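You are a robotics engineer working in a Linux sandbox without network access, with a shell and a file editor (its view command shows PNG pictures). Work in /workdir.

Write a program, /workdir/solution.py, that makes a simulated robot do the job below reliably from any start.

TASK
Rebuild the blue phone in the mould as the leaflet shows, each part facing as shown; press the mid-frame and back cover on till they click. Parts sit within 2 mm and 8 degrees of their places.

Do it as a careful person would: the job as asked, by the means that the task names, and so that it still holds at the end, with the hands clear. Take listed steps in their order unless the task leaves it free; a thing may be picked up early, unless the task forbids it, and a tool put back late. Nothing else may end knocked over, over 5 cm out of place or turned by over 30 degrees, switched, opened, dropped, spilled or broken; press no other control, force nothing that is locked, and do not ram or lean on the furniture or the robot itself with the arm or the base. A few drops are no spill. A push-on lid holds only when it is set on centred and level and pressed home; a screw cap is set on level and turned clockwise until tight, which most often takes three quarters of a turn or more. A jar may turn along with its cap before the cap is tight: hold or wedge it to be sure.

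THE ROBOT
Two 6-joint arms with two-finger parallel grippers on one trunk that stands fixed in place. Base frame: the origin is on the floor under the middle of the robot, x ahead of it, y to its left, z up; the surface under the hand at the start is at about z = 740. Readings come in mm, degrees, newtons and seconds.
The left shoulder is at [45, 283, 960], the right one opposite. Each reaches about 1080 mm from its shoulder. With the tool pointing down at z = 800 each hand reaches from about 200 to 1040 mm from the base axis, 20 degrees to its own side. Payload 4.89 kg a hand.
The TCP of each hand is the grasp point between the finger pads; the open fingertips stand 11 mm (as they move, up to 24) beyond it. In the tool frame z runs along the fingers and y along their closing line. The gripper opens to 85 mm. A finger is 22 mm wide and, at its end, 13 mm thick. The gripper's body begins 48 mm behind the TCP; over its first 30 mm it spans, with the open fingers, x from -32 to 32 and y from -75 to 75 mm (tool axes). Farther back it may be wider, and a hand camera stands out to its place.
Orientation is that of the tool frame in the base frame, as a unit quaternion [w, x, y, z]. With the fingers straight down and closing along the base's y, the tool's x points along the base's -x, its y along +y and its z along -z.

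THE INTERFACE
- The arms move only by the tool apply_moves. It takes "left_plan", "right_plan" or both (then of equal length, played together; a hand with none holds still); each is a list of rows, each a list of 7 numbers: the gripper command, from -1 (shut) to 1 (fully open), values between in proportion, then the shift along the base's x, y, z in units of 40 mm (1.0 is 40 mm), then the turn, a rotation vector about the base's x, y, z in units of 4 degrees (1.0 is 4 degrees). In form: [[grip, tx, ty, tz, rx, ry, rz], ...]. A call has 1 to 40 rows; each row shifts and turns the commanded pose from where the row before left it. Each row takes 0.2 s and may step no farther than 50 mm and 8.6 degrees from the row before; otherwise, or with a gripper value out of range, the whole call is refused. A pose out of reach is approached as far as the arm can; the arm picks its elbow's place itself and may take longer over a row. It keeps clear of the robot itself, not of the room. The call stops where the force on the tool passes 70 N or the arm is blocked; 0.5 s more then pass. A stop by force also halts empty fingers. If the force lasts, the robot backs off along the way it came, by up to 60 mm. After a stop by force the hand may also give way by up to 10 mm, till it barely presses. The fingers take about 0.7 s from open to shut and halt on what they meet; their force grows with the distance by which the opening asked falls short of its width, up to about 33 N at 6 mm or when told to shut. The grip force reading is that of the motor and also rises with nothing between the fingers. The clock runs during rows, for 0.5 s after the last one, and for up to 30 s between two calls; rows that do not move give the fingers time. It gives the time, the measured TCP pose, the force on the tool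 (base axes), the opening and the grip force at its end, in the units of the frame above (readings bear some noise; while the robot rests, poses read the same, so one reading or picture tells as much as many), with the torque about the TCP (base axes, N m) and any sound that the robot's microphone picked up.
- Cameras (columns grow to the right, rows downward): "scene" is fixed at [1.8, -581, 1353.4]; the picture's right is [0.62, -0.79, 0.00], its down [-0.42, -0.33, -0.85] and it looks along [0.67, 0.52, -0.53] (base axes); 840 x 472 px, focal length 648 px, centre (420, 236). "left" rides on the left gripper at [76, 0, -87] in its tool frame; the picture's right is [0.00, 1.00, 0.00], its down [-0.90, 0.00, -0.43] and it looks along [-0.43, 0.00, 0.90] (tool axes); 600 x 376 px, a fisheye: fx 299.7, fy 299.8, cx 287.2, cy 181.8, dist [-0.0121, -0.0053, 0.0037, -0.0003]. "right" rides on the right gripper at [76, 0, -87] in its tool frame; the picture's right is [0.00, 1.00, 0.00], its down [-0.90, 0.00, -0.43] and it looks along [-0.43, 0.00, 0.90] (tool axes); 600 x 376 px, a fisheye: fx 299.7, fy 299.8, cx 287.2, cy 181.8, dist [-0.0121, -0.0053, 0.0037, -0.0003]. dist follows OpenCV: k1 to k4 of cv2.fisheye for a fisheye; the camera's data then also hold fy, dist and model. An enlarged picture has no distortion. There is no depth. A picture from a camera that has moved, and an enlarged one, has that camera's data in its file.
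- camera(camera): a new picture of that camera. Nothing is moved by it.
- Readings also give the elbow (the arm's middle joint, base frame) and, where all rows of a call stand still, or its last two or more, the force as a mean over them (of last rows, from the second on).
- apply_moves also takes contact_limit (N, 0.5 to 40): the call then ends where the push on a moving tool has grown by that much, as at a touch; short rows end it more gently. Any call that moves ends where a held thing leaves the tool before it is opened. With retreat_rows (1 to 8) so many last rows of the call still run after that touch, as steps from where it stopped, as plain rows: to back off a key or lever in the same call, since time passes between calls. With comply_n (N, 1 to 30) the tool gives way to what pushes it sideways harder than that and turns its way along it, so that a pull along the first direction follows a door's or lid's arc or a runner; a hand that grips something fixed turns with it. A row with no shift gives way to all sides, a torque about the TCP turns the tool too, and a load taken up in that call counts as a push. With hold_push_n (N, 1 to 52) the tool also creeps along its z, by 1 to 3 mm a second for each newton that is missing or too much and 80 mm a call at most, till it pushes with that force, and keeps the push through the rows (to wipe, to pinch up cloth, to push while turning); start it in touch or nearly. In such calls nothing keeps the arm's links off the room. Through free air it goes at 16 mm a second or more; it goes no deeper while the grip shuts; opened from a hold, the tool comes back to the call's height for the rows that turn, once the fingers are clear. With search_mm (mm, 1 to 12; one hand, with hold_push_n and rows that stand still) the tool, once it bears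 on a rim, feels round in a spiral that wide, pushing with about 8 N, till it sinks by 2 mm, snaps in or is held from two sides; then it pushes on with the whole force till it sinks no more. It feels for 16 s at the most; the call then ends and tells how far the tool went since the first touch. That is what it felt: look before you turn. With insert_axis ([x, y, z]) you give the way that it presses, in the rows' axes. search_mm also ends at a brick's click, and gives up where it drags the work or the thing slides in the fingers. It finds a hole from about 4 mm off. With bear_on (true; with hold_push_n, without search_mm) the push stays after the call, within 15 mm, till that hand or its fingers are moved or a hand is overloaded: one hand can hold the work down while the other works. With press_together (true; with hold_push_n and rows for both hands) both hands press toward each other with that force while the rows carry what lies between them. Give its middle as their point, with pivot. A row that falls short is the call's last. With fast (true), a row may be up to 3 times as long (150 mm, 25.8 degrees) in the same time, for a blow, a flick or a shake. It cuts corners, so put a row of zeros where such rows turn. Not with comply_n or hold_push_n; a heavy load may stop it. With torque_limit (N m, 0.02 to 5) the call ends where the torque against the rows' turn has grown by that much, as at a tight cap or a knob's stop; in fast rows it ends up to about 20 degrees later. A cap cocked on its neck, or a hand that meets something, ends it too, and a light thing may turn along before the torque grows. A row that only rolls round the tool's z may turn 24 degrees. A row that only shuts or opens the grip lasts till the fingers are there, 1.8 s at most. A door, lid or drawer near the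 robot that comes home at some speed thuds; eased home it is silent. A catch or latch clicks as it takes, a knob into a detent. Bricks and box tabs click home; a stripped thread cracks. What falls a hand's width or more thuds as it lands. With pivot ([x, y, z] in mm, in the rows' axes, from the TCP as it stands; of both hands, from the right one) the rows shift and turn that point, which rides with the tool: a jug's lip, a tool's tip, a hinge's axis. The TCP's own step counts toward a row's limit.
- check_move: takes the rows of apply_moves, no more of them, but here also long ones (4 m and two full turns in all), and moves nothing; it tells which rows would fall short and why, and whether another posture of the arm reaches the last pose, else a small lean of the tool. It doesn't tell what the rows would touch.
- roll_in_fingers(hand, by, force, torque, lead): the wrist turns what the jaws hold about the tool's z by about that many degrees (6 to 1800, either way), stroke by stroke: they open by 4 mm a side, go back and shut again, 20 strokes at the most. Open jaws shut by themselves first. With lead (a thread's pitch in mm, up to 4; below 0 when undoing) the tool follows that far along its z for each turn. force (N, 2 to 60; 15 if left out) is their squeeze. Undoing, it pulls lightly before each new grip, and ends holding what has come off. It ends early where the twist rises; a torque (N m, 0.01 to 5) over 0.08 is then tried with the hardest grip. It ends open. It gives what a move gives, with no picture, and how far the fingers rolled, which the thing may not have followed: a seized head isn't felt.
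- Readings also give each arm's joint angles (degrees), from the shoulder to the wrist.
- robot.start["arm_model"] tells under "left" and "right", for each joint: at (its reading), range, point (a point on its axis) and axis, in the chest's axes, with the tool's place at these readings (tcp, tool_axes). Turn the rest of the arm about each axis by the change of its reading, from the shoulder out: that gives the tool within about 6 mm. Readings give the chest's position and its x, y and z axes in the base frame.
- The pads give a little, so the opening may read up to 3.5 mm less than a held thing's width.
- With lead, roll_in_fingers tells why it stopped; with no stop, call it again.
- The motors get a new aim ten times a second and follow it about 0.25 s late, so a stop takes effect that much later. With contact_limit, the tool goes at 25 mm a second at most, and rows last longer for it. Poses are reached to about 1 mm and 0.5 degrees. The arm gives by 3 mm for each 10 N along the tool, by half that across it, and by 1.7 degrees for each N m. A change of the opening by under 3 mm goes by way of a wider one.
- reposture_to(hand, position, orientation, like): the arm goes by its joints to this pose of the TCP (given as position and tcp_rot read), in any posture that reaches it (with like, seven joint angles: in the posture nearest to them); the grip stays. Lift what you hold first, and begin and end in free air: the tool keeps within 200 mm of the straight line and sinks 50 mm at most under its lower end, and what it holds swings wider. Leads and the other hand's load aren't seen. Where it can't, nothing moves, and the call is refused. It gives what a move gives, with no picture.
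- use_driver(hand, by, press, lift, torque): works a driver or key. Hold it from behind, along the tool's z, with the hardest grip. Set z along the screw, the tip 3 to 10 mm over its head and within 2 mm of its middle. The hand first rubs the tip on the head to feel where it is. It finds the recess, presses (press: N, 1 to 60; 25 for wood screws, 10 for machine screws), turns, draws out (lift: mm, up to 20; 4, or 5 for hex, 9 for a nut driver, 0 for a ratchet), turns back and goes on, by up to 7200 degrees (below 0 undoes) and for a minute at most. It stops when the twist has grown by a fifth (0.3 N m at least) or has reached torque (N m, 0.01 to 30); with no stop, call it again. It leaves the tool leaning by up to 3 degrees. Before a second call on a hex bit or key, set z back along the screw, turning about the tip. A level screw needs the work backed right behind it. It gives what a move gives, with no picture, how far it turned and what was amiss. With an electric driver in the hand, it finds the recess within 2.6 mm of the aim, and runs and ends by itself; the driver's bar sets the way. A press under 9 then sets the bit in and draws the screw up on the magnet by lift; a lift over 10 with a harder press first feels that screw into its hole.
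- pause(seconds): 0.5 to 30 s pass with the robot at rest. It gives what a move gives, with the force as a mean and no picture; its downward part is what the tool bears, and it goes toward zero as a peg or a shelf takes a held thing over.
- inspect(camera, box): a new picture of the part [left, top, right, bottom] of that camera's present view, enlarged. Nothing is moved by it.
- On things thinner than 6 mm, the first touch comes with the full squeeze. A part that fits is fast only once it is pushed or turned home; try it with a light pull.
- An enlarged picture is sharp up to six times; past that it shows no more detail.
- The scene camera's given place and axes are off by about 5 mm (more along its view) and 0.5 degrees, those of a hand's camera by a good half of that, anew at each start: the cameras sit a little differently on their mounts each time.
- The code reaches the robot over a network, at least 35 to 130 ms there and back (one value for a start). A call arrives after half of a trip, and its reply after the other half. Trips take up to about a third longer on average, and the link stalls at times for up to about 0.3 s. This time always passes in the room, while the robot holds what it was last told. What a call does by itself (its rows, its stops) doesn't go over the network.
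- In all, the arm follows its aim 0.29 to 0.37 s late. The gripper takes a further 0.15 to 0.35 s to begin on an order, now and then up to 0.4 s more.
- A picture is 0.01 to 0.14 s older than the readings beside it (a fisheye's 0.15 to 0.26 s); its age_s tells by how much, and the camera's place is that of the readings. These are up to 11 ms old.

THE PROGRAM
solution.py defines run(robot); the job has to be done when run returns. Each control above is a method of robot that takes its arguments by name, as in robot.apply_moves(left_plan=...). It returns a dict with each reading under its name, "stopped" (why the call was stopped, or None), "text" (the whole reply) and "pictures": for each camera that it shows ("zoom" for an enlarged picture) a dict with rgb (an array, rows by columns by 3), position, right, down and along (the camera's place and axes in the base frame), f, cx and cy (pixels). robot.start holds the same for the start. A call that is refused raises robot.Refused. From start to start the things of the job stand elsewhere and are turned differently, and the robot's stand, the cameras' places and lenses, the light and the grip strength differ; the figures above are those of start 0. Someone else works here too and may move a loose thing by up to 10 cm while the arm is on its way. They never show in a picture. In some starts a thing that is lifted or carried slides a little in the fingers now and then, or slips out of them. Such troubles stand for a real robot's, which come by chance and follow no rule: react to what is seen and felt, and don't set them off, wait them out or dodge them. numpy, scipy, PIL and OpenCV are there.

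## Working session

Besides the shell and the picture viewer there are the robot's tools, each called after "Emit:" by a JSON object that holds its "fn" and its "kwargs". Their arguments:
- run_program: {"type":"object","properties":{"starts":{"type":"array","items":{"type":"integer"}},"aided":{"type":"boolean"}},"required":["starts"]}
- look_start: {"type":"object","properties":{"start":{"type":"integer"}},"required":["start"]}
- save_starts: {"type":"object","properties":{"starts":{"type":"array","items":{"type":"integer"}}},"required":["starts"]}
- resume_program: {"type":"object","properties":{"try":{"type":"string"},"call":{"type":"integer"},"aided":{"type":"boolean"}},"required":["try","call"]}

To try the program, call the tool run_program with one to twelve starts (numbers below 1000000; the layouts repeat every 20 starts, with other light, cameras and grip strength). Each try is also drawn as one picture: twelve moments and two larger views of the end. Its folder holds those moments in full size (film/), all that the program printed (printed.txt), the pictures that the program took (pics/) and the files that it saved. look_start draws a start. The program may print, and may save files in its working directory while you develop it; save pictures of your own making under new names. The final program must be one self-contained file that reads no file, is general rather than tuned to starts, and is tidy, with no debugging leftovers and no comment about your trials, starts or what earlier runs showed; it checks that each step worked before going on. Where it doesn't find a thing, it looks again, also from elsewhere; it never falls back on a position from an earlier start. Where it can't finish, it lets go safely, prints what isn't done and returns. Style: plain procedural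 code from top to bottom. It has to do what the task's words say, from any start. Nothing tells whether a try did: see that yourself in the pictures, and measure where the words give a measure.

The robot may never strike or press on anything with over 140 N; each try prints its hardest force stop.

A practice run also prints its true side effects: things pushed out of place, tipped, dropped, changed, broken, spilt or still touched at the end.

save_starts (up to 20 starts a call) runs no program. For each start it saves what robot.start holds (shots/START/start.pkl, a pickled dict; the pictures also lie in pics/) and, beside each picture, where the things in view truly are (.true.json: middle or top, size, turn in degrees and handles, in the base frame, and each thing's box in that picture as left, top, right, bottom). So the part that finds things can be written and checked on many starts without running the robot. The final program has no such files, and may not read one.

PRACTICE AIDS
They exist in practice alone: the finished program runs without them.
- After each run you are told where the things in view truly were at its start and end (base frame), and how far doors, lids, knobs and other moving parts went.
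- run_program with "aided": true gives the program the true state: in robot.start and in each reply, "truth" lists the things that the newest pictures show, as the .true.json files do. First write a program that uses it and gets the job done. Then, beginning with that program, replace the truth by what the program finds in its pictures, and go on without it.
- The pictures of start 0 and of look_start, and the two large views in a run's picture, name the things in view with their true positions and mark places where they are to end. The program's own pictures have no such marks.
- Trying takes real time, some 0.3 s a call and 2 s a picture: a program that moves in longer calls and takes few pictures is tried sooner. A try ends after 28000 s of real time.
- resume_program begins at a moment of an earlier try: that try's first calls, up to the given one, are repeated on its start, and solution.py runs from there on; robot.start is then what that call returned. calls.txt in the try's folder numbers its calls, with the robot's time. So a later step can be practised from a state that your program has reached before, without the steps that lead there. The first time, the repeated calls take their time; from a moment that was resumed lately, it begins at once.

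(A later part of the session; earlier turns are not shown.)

```bash
cd /workdir && ls && cat build.sh && wc -l src/* tail_dev.py && cat src/a_* src/b_*
```

```text
build.sh
cal.py
collect.py
data.py
dev.py
eng.py
exp1.py
exp2.py
exp3.py
exp_lib.py
fit_batt.pkl
fit_board.pkl
fit_cam.pkl
fit_cover.pkl
fit_ear.pkl
fit_frame.pkl
fit_jack.pkl
fit_mid.pkl
fit_motor.pkl
fit_port.pkl
fit_spk.pkl
init.pkl
lib0.py
m2.py
m3.py
m4.py
m5.py
m6.py
m7.py
m8.py
m9.py
m_mould.py
mont.py
mos.py
mould_fit.pkl
mould_fit2.pkl
mould_fit3.pkl
o1.txt
o2.txt
pics
q.py
runs
shots
solution.py
src
src_old
start0
t1.py
t2.py
t3.py
t4.py
t5.py
tail_dev.py
tail_log.py
v
#!/bin/sh
cat src/[a-z]_*.py "$@" > solution.py && python -m pyflakes solution.py 2>/dev/null | grep -v redefinition; python -c "import ast;ast.parse(open('solution.py').read())"; wc -l solution.py
  119 src/a_geometry.py
   89 src/b_models.py
  273 src/c_vision.py
  178 src/d_motion.py
  193 src/e_plan.py
  130 src/f_find.py
  156 src/g_handle.py
  110 src/h_job.py
   75 tail_dev.py
 1323 total
"""Rebuilds the blue phone in its mould.

Every thing is modelled as a few coloured prisms. The hand cameras find it by matching drawings of that model and
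measure it by fitting the model's edges. Lengths are in mm, angles in degrees, poses are 4 x 4 matrices.
"""
from functools import lru_cache
from types import SimpleNamespace

import cv2
import numpy as np
from numpy.linalg import inv, norm
from scipy.ndimage import gaussian_filter1d
from scipy.optimize import least_squares
from scipy.spatial.transform import Rotation


# ---------------------------------------------------------------- geometry

def pose(shift=(0, 0, 0), turn=(0, 0, 0)):
    matrix = np.eye(4)
    matrix[:3, :3] = Rotation.from_rotvec(turn, degrees=True).as_matrix()
    matrix[:3, 3] = shift
    return matrix


def pose_of(six):
    return pose(six[:3], six[3:])


def six_of(matrix):
    return np.r_[matrix[:3, 3], Rotation.from_matrix(matrix[:3, :3]).as_rotvec(degrees=True)]


def carry(matrix, points):
    return np.asarray(points, float) @ matrix[:3, :3].T + matrix[:3, 3]


def tilt_of(matrix):
    return np.degrees(np.arccos(np.clip(matrix[2, 2], -1, 1)))


def yaw_of(matrix):
    """Turn about z, read from the y axis so that it serves for parts and for a hand that points down."""
    return np.degrees(np.arctan2(-matrix[0, 1], matrix[1, 1]))


def wrap(angle, period=360):
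    return (angle + period / 2) % period - period / 2


def swing(start, end):
    """The shortest turn that takes one direction to another."""
    axis = np.cross(start, end)
    angle = np.degrees(np.arctan2(norm(axis), np.dot(start, end)))
    return pose(turn=angle * (axis / norm(axis) if norm(axis) > 1e-9 else np.array([1., 0, 0])))


def rectangle(x, y, width, length, radius=0):
    angles = np.radians([0, 45, 90] if radius else [45])
    corners = []
    for k, (sx, sy) in enumerate([(1, 1), (-1, 1), (-1, -1), (1, -1)]):
        centre = np.array([x + sx * (width / 2 - radius), y + sy * (length / 2 - radius)])
        corners.append(centre + radius * np.c_[np.cos(angles + k * np.pi / 2), np.sin(angles + k * np.pi / 2)])
    return np.vstack(corners)


def circle(x, y, diameter):
    angles = np.arange(16) * np.pi / 8
    return np.c_[x + diameter / 2 * np.cos(angles), y + diameter / 2 * np.sin(angles)]


def prism(outline, bottom, top, colour=(0, 0, 0), side=None, sharp=True):
    side = 0.6 * np.array(colour) if side is None else side
    return SimpleNamespace(outline=np.array(outline, float), bottom=bottom, top=top, colour=colour, side=side,
                           sharp=sharp)


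def patch(outline, height, colour):
    return prism(outline, height, height + 0.03, colour, colour)


def solid(prisms, spacing=1.0):
    """Faces for casting rays, and sample points along the edges, of a body made of convex prisms."""
    faces, colours, first, points, tangents, corners = [], [], [], [], [], []
    for piece in prisms:
        sides = np.roll(piece.outline, -1, 0) - piece.outline
        lengths = norm(sides, axis=1)
        outward = np.c_[sides[:, 1], -sides[:, 0]] / lengths[:, None]
        first.append(len(faces))
        faces += [(0, 0, 1, piece.top), (0, 0, -1, -piece.bottom)]
        faces += [(*normal, 0, normal @ corner) for normal, corner in zip(outward, piece.outline)]
        colours += [piece.colour] + [piece.side] * (len(sides) + 1)
        for height in [piece.top, piece.bottom] if piece.top - piece.bottom > 0.1 else [piece.top]:
            for corner, side, length in zip(piece.outline, sides, lengths):
                count = int(length / spacing + 0.7) * piece.sharp
                corners.append((*corner, height))
                points += [(*(corner + side * (i + 0.5) / count), height) for i in range(count)]
                tangents += [(*(side / length), 0)] * count
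    faces, corners = np.array(faces, np.float32), np.array(corners)
    middle = (corners.min(0) + corners.max(0)) / 2
    return SimpleNamespace(prisms=prisms, faces=faces, colours=np.array(colours, np.float32), first=np.array(first),
                           owner=np.searchsorted(first, np.arange(len(faces)), 'right') - 1,
                           points=np.array(points), tangents=np.array(tangents), corners=corners, middle=middle,
                           size=np.ptp(corners, axis=0), radius=norm(corners - middle, axis=1).max())


def cast(body, eye, rays):
    """How far each ray goes until it meets the body (inf for a miss), and the colour that it meets."""
    slope = rays.astype(np.float32) @ body.faces[:, :3].T
    slope[slope == 0] = 1e-9
    reach = (body.faces[:, 3] - body.faces[:, :3] @ eye.astype(np.float32)) / slope
    entry = np.where(slope < 0, reach, -np.inf)
    enters = np.maximum.reduceat(entry, body.first, axis=1)
    leaves = np.minimum.reduceat(np.where(slope > 0, reach, np.inf), body.first, axis=1)
    enters[(enters > leaves) | (enters < 0)] = np.inf
    face = np.where(body.owner == enters.argmin(1)[:, None], entry, -np.inf).argmax(1)
    return enters.min(1), body.colours[face]


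# ---------------------------------------------------------------- the things
# Each part has its origin in the middle of its underside, x to the right and y toward the mould's arrow.

BLACK, GREY, STEEL, WHITE = (52, 52, 54), (85, 86, 90), (190, 191, 194), (215, 215, 215)
GOLD, COPPER, ORANGE, RED = (215, 185, 105), (195, 140, 100), (215, 100, 45), (195, 55, 50)
PAD, FLOOR, RIM = 6.9, 2.5, 4.07
WALLS = [(-25.8, -25.8, -56.8, 56.8), (25.8, 25.8, -56.8, 56.8), (-25.8, 25.8, -56.8, -56.8), (-25.8, 25.8, 56.8, 56.8),
         (-25.8, 25.8, 41.8, 41.8), (-25.8, 25.8, 13.4, 13.4), (-25.8, 23, -38.6, -38.6), (-23, -23, -38.6, 13.4),
         (23, 23, -38.6, 13.4), (-14.8, -14.8, 41.8, 56.8), (-8.5, -8.5, 45.8, 56.8), (8.5, 8.5, 45.8, 56.8),
         (-8.5, 8.5, 45.8, 45.8), (11.8, 11.8, 42.8, 56.8), (11.8, 25.8, 42.8, 42.8), (-8.8, -8.8, -56.8, -38.6),
         (13.8, 13.8, -56.8, -38.6), (13.8, 25.8, -44.8, -44.8)]
CORNERS = [(1, 1), (-1, 1), (-1, -1), (1, -1)]

BODIES = {
    'mould': solid(
        [prism(rectangle(0, 0, 94, 170, 5), -9, 0, STEEL, sharp=False),
         prism(rectangle(0, 0, 46, 112, 3.3), 0, PAD, ORANGE), patch([(10.92, 68.07), (0, 81.9), (-10.92, 68.07)], 0, RED)]
        + [prism(arm, bottom, top, BLACK, BLACK) for sx, sy in CORNERS
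           for thick, bottom, top in ((4.92, 0, 7.5), (2.63, 7.5, 9.2))
           for arm in (rectangle(30.9 * sx, (53.7 + thick / 4) * sy, thick, 16.4 + thick / 2),
                       rectangle((22.7 + thick / 4) * sx, 61.9 * sy, 16.4 + thick / 2, thick))], 3),
    'screen frame': solid(
        [prism(rectangle(0, 0, 56, 118, 4.7), 0, FLOOR, STEEL, BLACK), patch(rectangle(0, -12, 30, 34), FLOOR, GREY),
         patch(rectangle(8, 24, 12, 16), FLOOR, (230, 150, 75))]
        + [prism(rectangle((x0 + x1) / 2, (y0 + y1) / 2, x1 - x0 + 1.1, y1 - y0 + 1.1), FLOOR, RIM, BLACK, BLACK)
           for x0, x1, y0, y1 in WALLS], 3),
    'logic board': solid(
        [prism(rectangle(0, 0, 49.6, 26.4, 1), 0, 0.9, (30, 70, 135)),
         prism(rectangle(-11.57, 0.14, 21.5, 20.6), 0.9, 3.9, STEEL),
         prism(rectangle(14.48, 5.17, 14.9, 11.9), 0.9, 3.5, COPPER),
         prism(rectangle(14.49, -8.39, 12.1, 5.1), 0.9, 3.3, GOLD, BLACK)], 1.5),
    'camera': solid(
        [prism(rectangle(0, 0, 11.8, 11.8, 0.8), 0, 3.6, (68, 68, 70), (105, 100, 95)),
         prism(rectangle(-5.3, 0, 1.2, 10.6), 3.6, 3.63, (150, 150, 150), sharp=False),
         prism(rectangle(0, -5.3, 10.6, 1.2), 3.6, 3.63, (150, 150, 150), sharp=False),
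         prism(circle(0, 0, 7.2), 3.6, 5.2, (105, 106, 110), (40, 40, 42)),
         patch(circle(0, 0, 5.6), 5.2, (48, 48, 52)), patch(circle(0, 0, 2.2), 5.23, (58, 64, 110))], 0.6),
    'earpiece': solid(
        [prism(rectangle(0, 0, 14.67, 8.63, 1.3), 0, 4, STEEL), patch(rectangle(0, 0, 10, 4, 1.8), 4, BLACK)], 0.6),
    'jack': solid(
        [prism(rectangle(0, -1.55, 8.9, 9.85, 0.5), 0, 4.2, BLACK), prism(rectangle(0, 4.9, 9, 3.1), 0, 1, BLACK),
         prism(rectangle(0, 4.9, 3.4, 3.1), 1, 3.8, (140, 140, 140))]
        + [patch(rectangle(x, -4.08, 1.84, 4.02), 4.2, GOLD) for x in (-2.8, 0, 2.8)], 0.6),
    'motor': solid(
        [prism(circle(0, 0, 9.67), 0, 3.5, (200, 160, 75), (155, 120, 50)), patch(circle(0, 0, 7.25), 3.5, RED)], 0.6),
    'port board': solid(
        [prism(rectangle(0, 0, 20.6, 16.2, 0.8), 0, 0.9, (45, 135, 60)),
         prism(rectangle(0, -4.42, 8.57, 7.02), 0.9, 3.73, STEEL),
         prism(rectangle(0, 5.39, 11.03, 3.03), 0.9, 2.54, GOLD, BLACK)], 0.7),
    'speaker': solid(
        [prism(rectangle(0, 0, 14.64, 15.86, 1.3), 0, 4.4, BLACK), patch(circle(0, 0, 11.2), 4.4, WHITE),
         patch(circle(0, 0, 6.4), 4.43, (88, 92, 102))], 0.7),
    'battery': solid(
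        [prism(rectangle(0, 0, 43.65, 49.45, 1), 0, 4.2, (62, 62, 64)),
         patch(rectangle(0, 21.2, 43.1, 7.04), 4.2, (215, 175, 35)),
         patch(rectangle(13.08, 22.18, 9, 3.47), 4.23, COPPER),
         patch(rectangle(-6.29, -16.57, 21.84, 8.41), 4.2, (170, 170, 170))], 1.5),
    'mid-frame': solid(
        [prism(rectangle(0, 0, 56, 118, 4.1), 0, 5.85, (62, 62, 62)),
         patch(rectangle(-0.19, -4.49, 44.2, 85.3, 1.5), 5.85, STEEL),
         patch(rectangle(-4.69, 41.58, 25.2, 9.1, 1.5), 5.85, STEEL),
         patch(rectangle(11.81, 27.03, 11.85, 13.87, 1), 5.88, GREY),
         patch(rectangle(-4.17, 14, 10.78, 8.79), 5.88, BLACK)], 3),
    'back cover': solid(
        [prism(rectangle(0, 0, 58.4, 119.6, 5), 0, 8.4, (55, 68, 160)),
         patch(rectangle(18.13, 49.03, 15, 15, 3), 8.4, BLACK), patch(circle(5.44, 51.73, 4.1), 8.4, (225, 222, 195)),
         patch(circle(18.3, 49.2, 9.2), 8.43, GREY), patch(circle(18.3, 49.2, 7), 8.46, (35, 35, 38))], 2),
}

# What is fixed to the bench, in the mould's axes: x, y, width, length and top. The mould's plate is at height 0.
BENCH_HEIGHT, TABLE, BENCH_EDGE, LEAFLET_FOOT = 740, -9, -182, 178
FIXTURES = [(0, 0, 98, 170, 0), (-168, 5.5, 178, 296, -6), (169, 5.5, 178, 217, -6),
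            (-122.5, 123.5, 63, 7, 2), (-122.5, 39.3, 64.5, 7, 2), (-213.4, -26.1, 60, 7, 2), (-122.5, -28.4, 45, 7, 2),
            (-213.4, -110.2, 60, 7, 2), (-122.5, -107.8, 45, 7, 2), (-213.5, 77.2, 32, 38, 2), (135.5, 70.6, 38, 20, 2),
            (215.2, 70.6, 9, 9, 2), (112.2, 5.2, 7, 10, 2), (168, 5.2, 11, 7, 2), (224.2, 5.2, 7, 7, 2),
            (130.2, -60, 15, 12, 2), (200, -60, 12, 13, 2), (440, -79, 120, 122, 67), (-450, 80, 124, 150, 25)]

# The leaflet: where each part goes on the screen frame, in order.
SEATS = {'logic board': (0, 27.6, FLOOR), 'camera': (18.8, 49.8, FLOOR), 'earpiece': (0, 51.3, FLOOR),
         'jack': (-20.3, 49.3, FLOOR), 'motor': (19.8, -50.8, FLOOR), 'port board': (2.5, -47.7, FLOOR),
         'speaker': (-17.3, -47.7, FLOOR), 'battery': (0, -12.6, FLOOR), 'mid-frame': (0, 0, 2.5),
         'back cover': (0, 0, 2.5)}
SYMMETRY = {'earpiece': 180, 'speaker': 180, 'motor': 15}

# How far over its underside the fingertips best hold a part, and how far over its seat it may first come to rest.
GRIP_HEIGHTS = {'logic board': -1, 'port board': -1, 'battery': 0.5, 'mid-frame': 1.2, 'back cover': 2.2}
REST_HEIGHTS = {'screen frame': 0.6, 'mid-frame': 3, 'back cover': 3}
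```

```bash
cd /workdir && cat src/c_* src/d_*
```

```text
# ---------------------------------------------------------------- vision
# A view is a picture without distortion: rgb, f, centre, the pose of the camera and how far that may be off (play).

TILE = 32
SPINS = np.arange(0, 360, 10)
AZIMUTHS = {0: 1, 15: 6, 30: 12, 45: 16, 60: 20, 75: 22, 90: 24, 110: 16, 130: 14, 150: 8, 180: 1}
ASPECTS = [pose(turn=(180, 0, 0)) @ pose(turn=(lean * np.cos(a), lean * np.sin(a), 0))
           for lean, count in AZIMUTHS.items() for a in np.arange(count) * 2 * np.pi / count]
TURNS = np.array([[(pose(turn=(0, 0, spin)) @ aspect)[:3, :3] for spin in SPINS] for aspect in ASPECTS])


def pixels(view, points):
    """Pixels of points that are given in the camera's axes."""
    return view.centre + view.f * points[..., :2] / points[..., 2:]


def sample(image, spots):
    spots = spots.astype(np.float32)
    return cv2.remap(image, spots[..., 0], spots[..., 1], cv2.INTER_LINEAR, borderMode=cv2.BORDER_REPLICATE)


def in_picture(view, spots, border=2):
    return ((spots > border) & (spots < np.array(view.rgb.shape[1::-1]) - 1 - border)).all(-1)


def grid_rays(count, pitch):
    steps = (np.arange(count) - (count - 1) / 2) * pitch
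    return np.dstack([*np.meshgrid(steps, steps), np.ones((count, count))])


def tones(rgb):
    """Brightness and two hues, each of which hardly depends on the exposure but for an offset."""
    red, green, blue = np.moveaxis(rgb, -1, 0)
    total = red + green + blue + 40
    return np.stack([np.log(total), 2.2 * (red - blue) / total, 2.2 * (2 * green - red - blue) / total], -1)


def edge_field(tone):
    """Edge directions as doubled angles, so that it doesn't matter which side is the brighter."""
    down, across = np.gradient(tone, axis=(-3, -2))
    xx, yy, xy = (across ** 2).sum(-1), (down ** 2).sum(-1), (across * down).sum(-1)
    return np.stack([xx - yy, 2 * xy], -1) / (xx + yy + 0.012)[..., None]


def pixel_size(body):
    return 2 * body.radius / (TILE - 4)


@lru_cache(maxsize=None)
def drawing(name, aspect):
    """The body seen from one aspect, at twice the size of a tile; the fourth channel is its cover."""
    body, distance = BODIES[name], 280.0
    eye = inv(pose((0, 0, distance)) @ ASPECTS[aspect] @ pose(-body.middle))
    rays = grid_rays(2 * TILE, pixel_size(body) / 2 / distance).reshape(-1, 3)
    depth, colour = cast(body, eye[:3, 3], rays @ eye[:3, :3].T)
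    return (np.c_[colour, np.ones(len(rays))] * np.isfinite(depth)[:, None]).reshape(2 * TILE, -1, 4).astype(np.float32)


def templates(name, chosen):
    tiles = []
    for aspect, spin in chosen:
        turn = cv2.getRotationMatrix2D((TILE - 0.5, TILE - 0.5), -float(SPINS[spin]), 1)
        turned = cv2.warpAffine(drawing(name, aspect), turn, (2 * TILE, 2 * TILE))
        tiles.append(cv2.GaussianBlur(cv2.resize(turned, (TILE, TILE), interpolation=cv2.INTER_AREA), (3, 3), 0.6))
    tiles = np.array(tiles)
    cover = tiles[..., 3:]
    tone = tones(tiles[..., :3] + (1 - cover) * np.float32([150, 110, 150]))
    edges = edge_field(tone).reshape(len(tiles), -1)
    mask = (cover > 0.8).reshape(len(tiles), -1).astype(np.float32)
    mask /= np.maximum(mask.sum(1, keepdims=True), 1)
    tone = tone.reshape(len(tiles), -1, 3)
    mean = np.einsum('kp,kpc->kc', mask, tone)
    tone = tone - mean[:, None]
    return SimpleNamespace(mask=mask, mean=mean, tone=(tone * mask[..., None]).reshape(len(tiles), -1),
                           spread=np.einsum('kp,kpc->k', mask, tone ** 2),
                           edges=edges / (edges ** 2).sum(1, keepdims=True))


def likeness(tone, edges, places, drawn):
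    """How well each template matches the picture with its corner at each place."""
    windows = np.lib.stride_tricks.sliding_window_view
    scores = []
    for start in range(0, len(places), 1500):
        rows, columns = places[start:start + 1500].T
        seen = windows(tone, (TILE, TILE, 3))[rows, columns].reshape(len(rows), -1, 3)
        mean = np.stack([np.ascontiguousarray(seen[..., c]) @ drawn.mask.T for c in range(3)], -1)
        spread = (seen ** 2).sum(-1) @ drawn.mask.T - (mean ** 2).sum(-1)
        pattern = 2 * (seen.reshape(len(rows), -1) @ drawn.tone.T) / (spread + drawn.spread + 0.02)
        outline = windows(edges, (TILE, TILE, 2))[rows, columns].reshape(len(rows), -1) @ drawn.edges.T
        off = ((mean - drawn.mean) ** 2 * np.float32([0.5, 2, 2])).sum(-1)
        scores.append(0.5 * pattern + 0.6 * outline - 0.6 * off / (1 + off))
    return np.vstack(scores)


def search(view, name, point, radius, lean, count):
    """The likeliest poses, with their scores, of a thing within radius of point and tilted by up to lean."""
    body = BODIES[name]
    toward = carry(inv(view.camera), point)
    distance, gaze = norm(toward), swing([0, 0, 1], toward)
    pitch = pixel_size(body) / distance
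    span = 2 * int(radius / pixel_size(body)) + TILE + 2
    rays = grid_rays(span, pitch)
    spots = pixels(view, carry(gaze, rays))
    tone = tones(sample(cv2.GaussianBlur(view.rgb, (0, 0), 0.65 * pitch * view.f), spots))
    edges = edge_field(tone)
    gaze = view.camera @ gaze
    chosen = np.argwhere(TURNS[..., 2] @ gaze[2, :3] >= np.cos(np.radians(lean)))
    inner = (slice(TILE // 2, 1 - TILE // 2),) * 2
    busy = cv2.blur(norm(edges, axis=-1), (TILE * 3 // 4,) * 2)[inner] > 0.12
    places = np.argwhere(busy & in_picture(view, spots)[inner])
    if not len(places):
        return []
    if len(places) > 1500:
        places = places[places.sum(1) % 2 == 0]
        upright = chosen[np.argsort(-TURNS[tuple(chosen.T)][:, :, 2] @ gaze[2, :3])]
        rough = likeness(tone, edges, places, templates(name, np.r_[upright[:40], upright[40::len(upright) // 20]]))
        places = places[np.argsort(-rough.max(1))[:500]]
    scores = likeness(tone, edges, places, templates(name, chosen))
    found = []
    for _ in range(count):
        place, k = np.unravel_index(scores.argmax(), scores.shape)
        ray = gaze[:3, :3] @ rays[tuple(places[place] + TILE // 2)]
        ray -= gaze[:3, :2].sum(1) * pitch / 2
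        guess = pose(gaze[:3, 3] + ray * (point[2] - gaze[2, 3]) / ray[2])
        guess[:3, :3] = gaze[:3, :3] @ TURNS[tuple(chosen[k])]
        found.append((scores[place, k], guess @ pose(-body.middle)))
        alike = (TURNS[tuple(chosen.T)] * TURNS[tuple(chosen[k])]).sum((1, 2)) > 1 + 2 * np.cos(np.radians(25))
        scores[np.ix_(norm(places - places[place], axis=1) < TILE / 4, alike | (radius > 60))] = -9
    return found


def hidden(points, blockers):
    """Which points, in the camera's axes, lie behind one of the blockers, which are bodies with their poses there."""
    behind = np.zeros(len(points), bool)
    for body, place in blockers:
        eye = inv(place)
        behind |= cast(body, eye[:3, 3], points @ eye[:3, :3].T)[0] < 0.999
    return behind


def visible_edges(body, seen, blockers):
    """The edge points that show from the camera, with the step in colour across each (zero on the outline)."""
    eye = inv(seen)[:3, 3]
    rays = body.points - eye
    distance = norm(rays, axis=1)
    rays /= distance[:, None]
    across = np.cross(rays, body.tangents)
    across /= norm(across, axis=1)[:, None] + 1e-9
    (depth_a, colour_a), (depth_b, colour_b) = (cast(body, eye, rays + side * across / distance[:, None])
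                                                for side in (0.12, -0.12))
    outline = np.isinf(depth_a) != np.isinf(depth_b)
    step = np.where(outline[:, None], 0, colour_a - colour_b)
    shows = (np.minimum(depth_a, depth_b) > distance - 1) & (outline | (norm(step, axis=1) > 12))
    shows &= ~hidden(carry(seen, body.points), blockers)
    return body.points[shows], across[shows], step[shows] / (norm(step[shows], axis=1)[:, None] + 1e-9)


def match_edges(view, seen, edges, reach):
    """Looks within reach of each model edge for one in the picture; gives their offsets, weights and derivatives."""
    points, across, step = edges
    if not len(points):
        return np.zeros(0), np.zeros(0), np.zeros((0, 7))
    local = carry(seen, points)
    spots = pixels(view, local)
    normals = pixels(view, carry(seen, points + 0.01 * across)) - spots
    normals /= norm(normals, axis=1)[:, None] + 1e-12
    scale = view.f / local[:, 2]
    limit = max(2.0, reach * scale.mean())
    pitch = max(0.5, limit / 14)
    steps = np.arange(-20, 21) * pitch
    profile = sample(view.smooth, spots[:, None] + steps[:, None] * normals[:, None])
    slope = 3 * gaussian_filter1d(profile, 1.5, axis=1, order=1)
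    strength = np.where(step.any(1)[:, None], np.einsum('nsc,nc->ns', slope, step), 0.7 * norm(slope, axis=2))
    middle = strength[:, 1:-1]
    peaks = np.sqrt(np.maximum(middle, 0)) * (middle >= strength[:, :-2]) * (middle > strength[:, 2:])
    peaks *= (abs(steps[1:-1]) <= limit) * np.exp(-0.5 * (steps[1:-1] / limit) ** 2)
    rows, best = np.arange(len(points)), peaks.argmax(1)
    before, top, after = (strength[rows, best + k] for k in range(3))
    offsets = (steps[best + 1] + pitch * np.clip(0.5 * (before - after) / (before - 2 * top + after - 1e-9), -1, 1))
    weights = np.clip((peaks[rows, best] ** 2 - 2) / 12, 0, 1)
    push = np.c_[normals, -(normals * local[:, :2]).sum(1) / local[:, 2]] @ seen[:3, :3]
    slopes = np.c_[push, np.radians(np.cross(points, push)), (push * points).sum(1)]
    inside = in_picture(view, spots, 4)
    return (offsets / scale)[inside], weights[inside], slopes[inside]


def fit(views, name, guess, doubt, reach, blockers=()):
    """Fits a thing's edges to some views, from a guessed pose with the covariance doubt (in the thing's axes).

    The pose holds for the last view's camera; the others may be off by their play, and the model by a little in size.
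    Also gives the share of the visible edges that the pictures bear out (support) and how well the colours match.
    """
    body, place, size = BODIES[name], guess, 4 + 3 * len(views)
    blocked = [[(other, inv(view.camera) @ at) for other, at in [*blockers, *view.fingers]] for view in views]
    belief = np.eye(size) / views[0].play ** 2
    belief[:6, :6], belief[6, 6] = inv(doubt), (body.radius / 0.04) ** 2
    shifts, supports, edges, swell = np.zeros((len(views), 3)), np.zeros(len(views)), {}, 0
    for stage in range(9):
        rows = []
        for i, view in enumerate(views):
            seen = inv(view.camera) @ place @ pose(shifts[i])
            fine = max(0.25, 2 * seen[2, 3] / view.f)
            width = fine * max(1, reach / fine) ** max(0, 1 - stage / 6)
            if stage % 3 == 0:
                edges[i] = visible_edges(body, seen, blocked[i])
            offsets, weights, slopes = match_edges(view, seen, edges[i], width)
            misses = (offsets - swell * slopes[:, 6]) / (0.6 * fine)
            supports[i] = weights @ np.exp(-0.5 * misses ** 2) / max(len(offsets), 12)
            slopes = np.hstack([slopes] + [slopes[:, :3] * (i == k) for k in range(len(views) - 1)])
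            rows.append(np.c_[offsets / width, weights * 40 / max(40, len(offsets)), slopes / width])
        rows = np.vstack(rows)
        offsets, weights, slopes = rows[:, 0], rows[:, 1], rows[:, 2:]
        pull = belief @ np.r_[six_of(inv(place) @ guess), 0, -shifts[:-1].ravel()]
        change = np.zeros(size)
        for _ in range(3):
            trust = 25 * weights / (1 + ((offsets - slopes @ change) / 0.3) ** 2)
            information = slopes.T @ (trust[:, None] * slopes) + belief
            change = np.linalg.solve(information, slopes.T @ (trust * offsets) + pull)
        place, swell = place @ pose_of(change[:6]), change[6]
        shifts[:-1] += change[7:].reshape(-1, 3)
    colours = [colour_match(view, body, inv(view.camera) @ place @ pose(shift), others)
               for view, shift, others in zip(views, shifts, blocked)]
    return SimpleNamespace(pose=place, support=supports.mean(), colour=np.mean(colours))


def colour_match(view, body, seen, blockers):
    """How well the body's colours match the picture where it should show, from about 0 to 1."""
    toward = carry(seen, body.middle)
    rays = carry(swing([0, 0, 1], toward), grid_rays(48, body.radius / 23 / norm(toward)).reshape(-1, 3))
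    eye = inv(seen)
    depth, colour = cast(body, eye[:3, 3], rays @ eye[:3, :3].T)
    shows = np.isfinite(depth) & in_picture(view, pixels(view, rays))
    shows[shows] = ~hidden(rays[shows] * depth[shows, None], blockers)
    if shows.sum() < 20:
        return 0.0
    expected, found = tones(colour[shows]), tones(sample(view.smooth, pixels(view, rays[shows])[None])[0])
    off = ((expected.mean(0) - found.mean(0)) ** 2 @ [0.5, 2, 2])
    expected, found = expected - expected.mean(0), found - found.mean(0)
    pattern = (2 * (expected * found).sum(1).mean() + 0.03) / ((expected ** 2 + found ** 2).sum(1).mean() + 0.03)
    return pattern - off / (1 + off)


def spread(shift, turn):
    return np.diag(np.r_[np.broadcast_to(shift, 3), np.broadcast_to(turn, 3)] ** 2.0)


def merit(result):
    return result.support + result.colour


def crossing(views, points):
    """Where the rays from the views' cameras through these points come closest."""
    rays = [point - view.camera[:3, 3] for view, point in zip(views, points)]
    across = [1.0001 * np.eye(3) - np.outer(ray, ray) / (ray @ ray) for ray in rays]
    return np.linalg.solve(sum(across), sum(matrix @ point for matrix, point in zip(across, points)))


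def recognise(views, name, point, radius, lean, blockers=()):
    """The best fit of a thing near a point, or None where nothing of the kind shows."""
    body, fits = BODIES[name], []
    roughs = [[fit([view], name, guess, spread(6, 12), 1.3 * pixel_size(body))
               for _, guess in search(view, name, point, radius, lean, 3)] for view in views]
    if not all(roughs):
        return None
    for i, rough in [(i, rough) for i in range(len(views)) for rough in roughs[i]]:
        middles = [carry((rough if k == i else max(roughs[k], key=merit)).pose, body.middle) for k in range(len(views))]
        guess = pose(crossing(views, middles) - middles[i]) @ rough.pose
        fits.append(fit(views, name, guess, spread(2, 10), 1.5, blockers))
    best = max(fits, key=merit).pose
    fits += [fit(views, name, best @ pose(turn=(0, 0, spin)), spread(2, 10), 1.5, blockers) for spin in (90, 180, 270)]
    return max(fits, key=merit)


# ---------------------------------------------------------------- the hands
# A hand's aim is the pose that it was last sent to, which is closer to the truth than a single reading.

DOWN = pose(turn=(0, 180, 0))
WRIST_RANGE, CLEAR_HEIGHT, CARRY_HEIGHT = 165, 105, 52
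world = SimpleNamespace()


class Trouble(Exception):
    """A step can't be finished."""


def reading(side):
    w, x, y, z = world.reply[side + '_tcp_rot']
    return pose(world.reply[side + '_position'], Rotation.from_quat([x, y, z, w]).as_rotvec(degrees=True))


def new_hand(side):
    lens = world.reply['pictures'][side]
    axes = Rotation.from_matrix(np.c_[lens['right'], lens['down'], lens['along']]).as_rotvec(degrees=True)
    opening = world.reply[side + '_opening']
    return SimpleNamespace(side=side, sign=1 if side == 'left' else -1, aim=reading(side), asked=min(opening, 85),
                           opening=opening, lens=lens, mount=inv(reading(side)) @ pose(lens['position'], axes))


def tip_length(opening):
    """How far the fingertips stand beyond the TCP."""
    return np.sqrt(57.15 ** 2 - (opening / 2 - 5.4) ** 2) - 32.5


def upright(position, yaw):
    return pose(position, (0, 0, yaw)) @ DOWN


def easy_yaw(hand, position):
    """The yaw at which the wrist is in the middle of its range."""
    x, y = position[0] - 60, position[1] - 420 * hand.sign
    return np.degrees(np.arctan2(y, x) + hand.sign * np.arcsin(min(1, 127 / np.hypot(x, y))))


def wrist_turn(hand, tool):
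    return wrap(yaw_of(tool) - easy_yaw(hand, tool[:3, 3]))


def rows_between(hand, start, end, stride):
    """Rows along a straight line, turning the way that keeps the wrist within its range."""
    yaws = [easy_yaw(hand, tool[:3, 3]) + wrist_turn(hand, tool) for tool in (start, end)]
    leans = [six_of(pose(turn=(0, 0, -yaw)) @ tool @ DOWN)[3:] for yaw, tool in zip(yaws, (start, end))]
    shift = end[:3, 3] - start[:3, 3]
    count = int(max(norm(shift) / stride, (abs(yaws[1] - yaws[0]) + norm(leans[1] - leans[0])) / 8) + 0.999)
    turns = [pose(turn=(0, 0, yaw)) @ pose(turn=lean)
             for yaw, lean in zip(np.linspace(*yaws, count + 1), np.linspace(*leans, count + 1))]
    return [[*shift / count / 40, *six_of(after @ inv(before))[3:] / 4] for before, after in zip(turns, turns[1:])]


def play(hand, rows, **options):
    """Runs rows with the present grip, and gives the reason if they were stopped."""
    grip = np.clip(hand.asked / 42.5 - 1, -1, 1)
    for first in range(0, len(rows), 40):
        plan = [[float(grip), *map(float, row)] for row in rows[first:first + 40]]
        world.reply = world.robot.apply_moves(**{hand.side + '_plan': plan}, **options)
        world.clicked |= any(word in str(world.reply.get('heard')) for word in ('snap', 'click'))
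        if world.reply['stopped']:
            break
    hand.opening = world.reply[hand.side + '_opening']
    return world.reply['stopped']


def move(hand, *poses, stride=45, rest=1, **options):
    """Goes through the poses in turn, and gives the reason if it was stopped on the way."""
    rows = [row for start, end in zip([hand.aim, *poses], poses) for row in rows_between(hand, start, end, stride)]
    stopped = play(hand, rows + [[0] * 6] * rest, **options)
    error = six_of(inv(poses[-1]) @ reading(hand.side))
    astray = stopped or norm(error[:3]) > 4 or norm(error[3:]) > 1.5
    hand.aim = reading(hand.side) if astray else poses[-1] @ pose_of(0.15 * error)
    return stopped


def set_opening(hand, opening):
    hand.asked = opening
    play(hand, [[0] * 6] * 3)


def touch(hand, goal, stride=1.0):
    """Goes gently toward a pose until something is met, and gives the distance by which it fell short."""
    way = goal[:3, 3] - hand.aim[:3, 3]
    way /= norm(way)
    if not move(hand, goal, stride=stride, rest=2, contact_limit=3):
        return 0
    short = max(0.01, (goal[:3, 3] - hand.aim[:3, 3]) @ way)
    hand.aim = pose(-short * way) @ goal
    return short


def back_off(hand, distance):
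    return move(hand, hand.aim @ pose((0, 0, -distance)), stride=10)


def raised(place, rise):
    return pose((0, 0, rise)) @ place


def travel(hand, goal, height):
    """Goes up to a height over the mould's plate, across and down, turning only well away from the leaflet."""
    above = [raised(tool, max(0, world.mould[2, 3] + height - tool[2, 3])) for tool in (hand.aim, goal)]
    aside = [pose(-max(0, on_bench(tool[:3, 3])[1] - 110) * world.mould[:3, 1]) @ tool for tool in above]
    return move(hand, above[0], *aside, above[1], goal, rest=2)


def on_bench(points):
    """Points of the base frame in the mould's axes."""
    return carry(inv(world.mould), points)


def rest_pose(hand):
    return upright((450, 600 * hand.sign, 1050), 0)


def change_hands():
    travel(world.hand, rest_pose(world.hand), CLEAR_HEIGHT)
    world.hand, world.idle = world.idle, world.hand


def hand_for(point):
    if point[1] * world.hand.sign < -110:
        change_hands()
    return world.hand


def square_yaw(hand, point):
    """The easiest yaw that is square to the mould."""
    return easy_yaw(hand, point) + wrap(yaw_of(world.mould) - easy_yaw(hand, point), 90)


def finger_bodies(hand):
    """The fingers as they hide things from the camera, with some margin."""
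    shape = [(-0.15, -0.3), (8.5, -0.3), (18, 14), (42, 65), (-0.15, 65)]
    finger = solid([prism(shape, -12, 12)], 100)
    lying = np.array([[0, 0, -1, 0], [1, 0, 0, hand.opening / 2], [0, -1, 0, tip_length(hand.opening)], [0, 0, 0, 1]])
    return [(finger, hand.aim @ pose(turn=(0, 0, half)) @ lying) for half in (0, 180)]


def look(hand, point, radius):
    """An enlarged view of what lies within radius of a point."""
    camera, lens = hand.aim @ hand.mount, hand.lens
    toward = carry(inv(camera), point)
    matrix = np.array([[lens['f'], 0, lens['cx']], [0, lens['fy'], lens['cy']], [0, 0, 1]])
    centre = cv2.fisheye.projectPoints(toward.reshape(1, 1, 3), np.zeros(3), np.zeros(3), matrix,
                                       np.array(lens['dist'], float))[0].ravel()
    size = np.array(lens['rgb'].shape[1::-1])
    half = int(np.clip(lens['f'] * np.arctan(radius / norm(toward)), 48, size[1] / 2))
    u, v = np.clip(centre, half, size - half).astype(int).tolist()
    zoom = world.robot.inspect(camera=hand.side, box=[u - half, v - half, u + half, v + half])['pictures']['zoom']
    rgb = zoom['rgb'].astype(np.float32)
    return SimpleNamespace(rgb=rgb, smooth=cv2.GaussianBlur(rgb, (0, 0), 0.8), f=zoom['f'], camera=camera,
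                           centre=np.array([zoom['cx'], zoom['cy']]) - 0.5, play=0.6, fingers=finger_bodies(hand))


def viewpoint(hand, point, yaw, distance, slant):
    """The pose of the hand, pointing down, whose camera sees a point at this distance and slant."""
    tool = upright(point, yaw)
    camera = distance * np.array([np.sin(np.radians(slant)), 0, -np.cos(np.radians(slant))])
    return tool @ pose(camera - hand.mount[:3, 3])


def view_from(hand, point, radius, yaw, distance, slant):
    hand.asked = 85
    travel(hand, viewpoint(hand, point, yaw, distance, slant), CLEAR_HEIGHT)
    return look(hand, point, radius)


def close_views(point, radius):
    """Two views of a point from well apart."""
    hand = hand_for(point)
    turns = (60, -60) if wrist_turn(hand, hand.aim) > 0 else (-60, 60)
    return [view_from(hand, point, radius, easy_yaw(hand, point) + turn, 205 + radius / 2, 25) for turn in turns]
```

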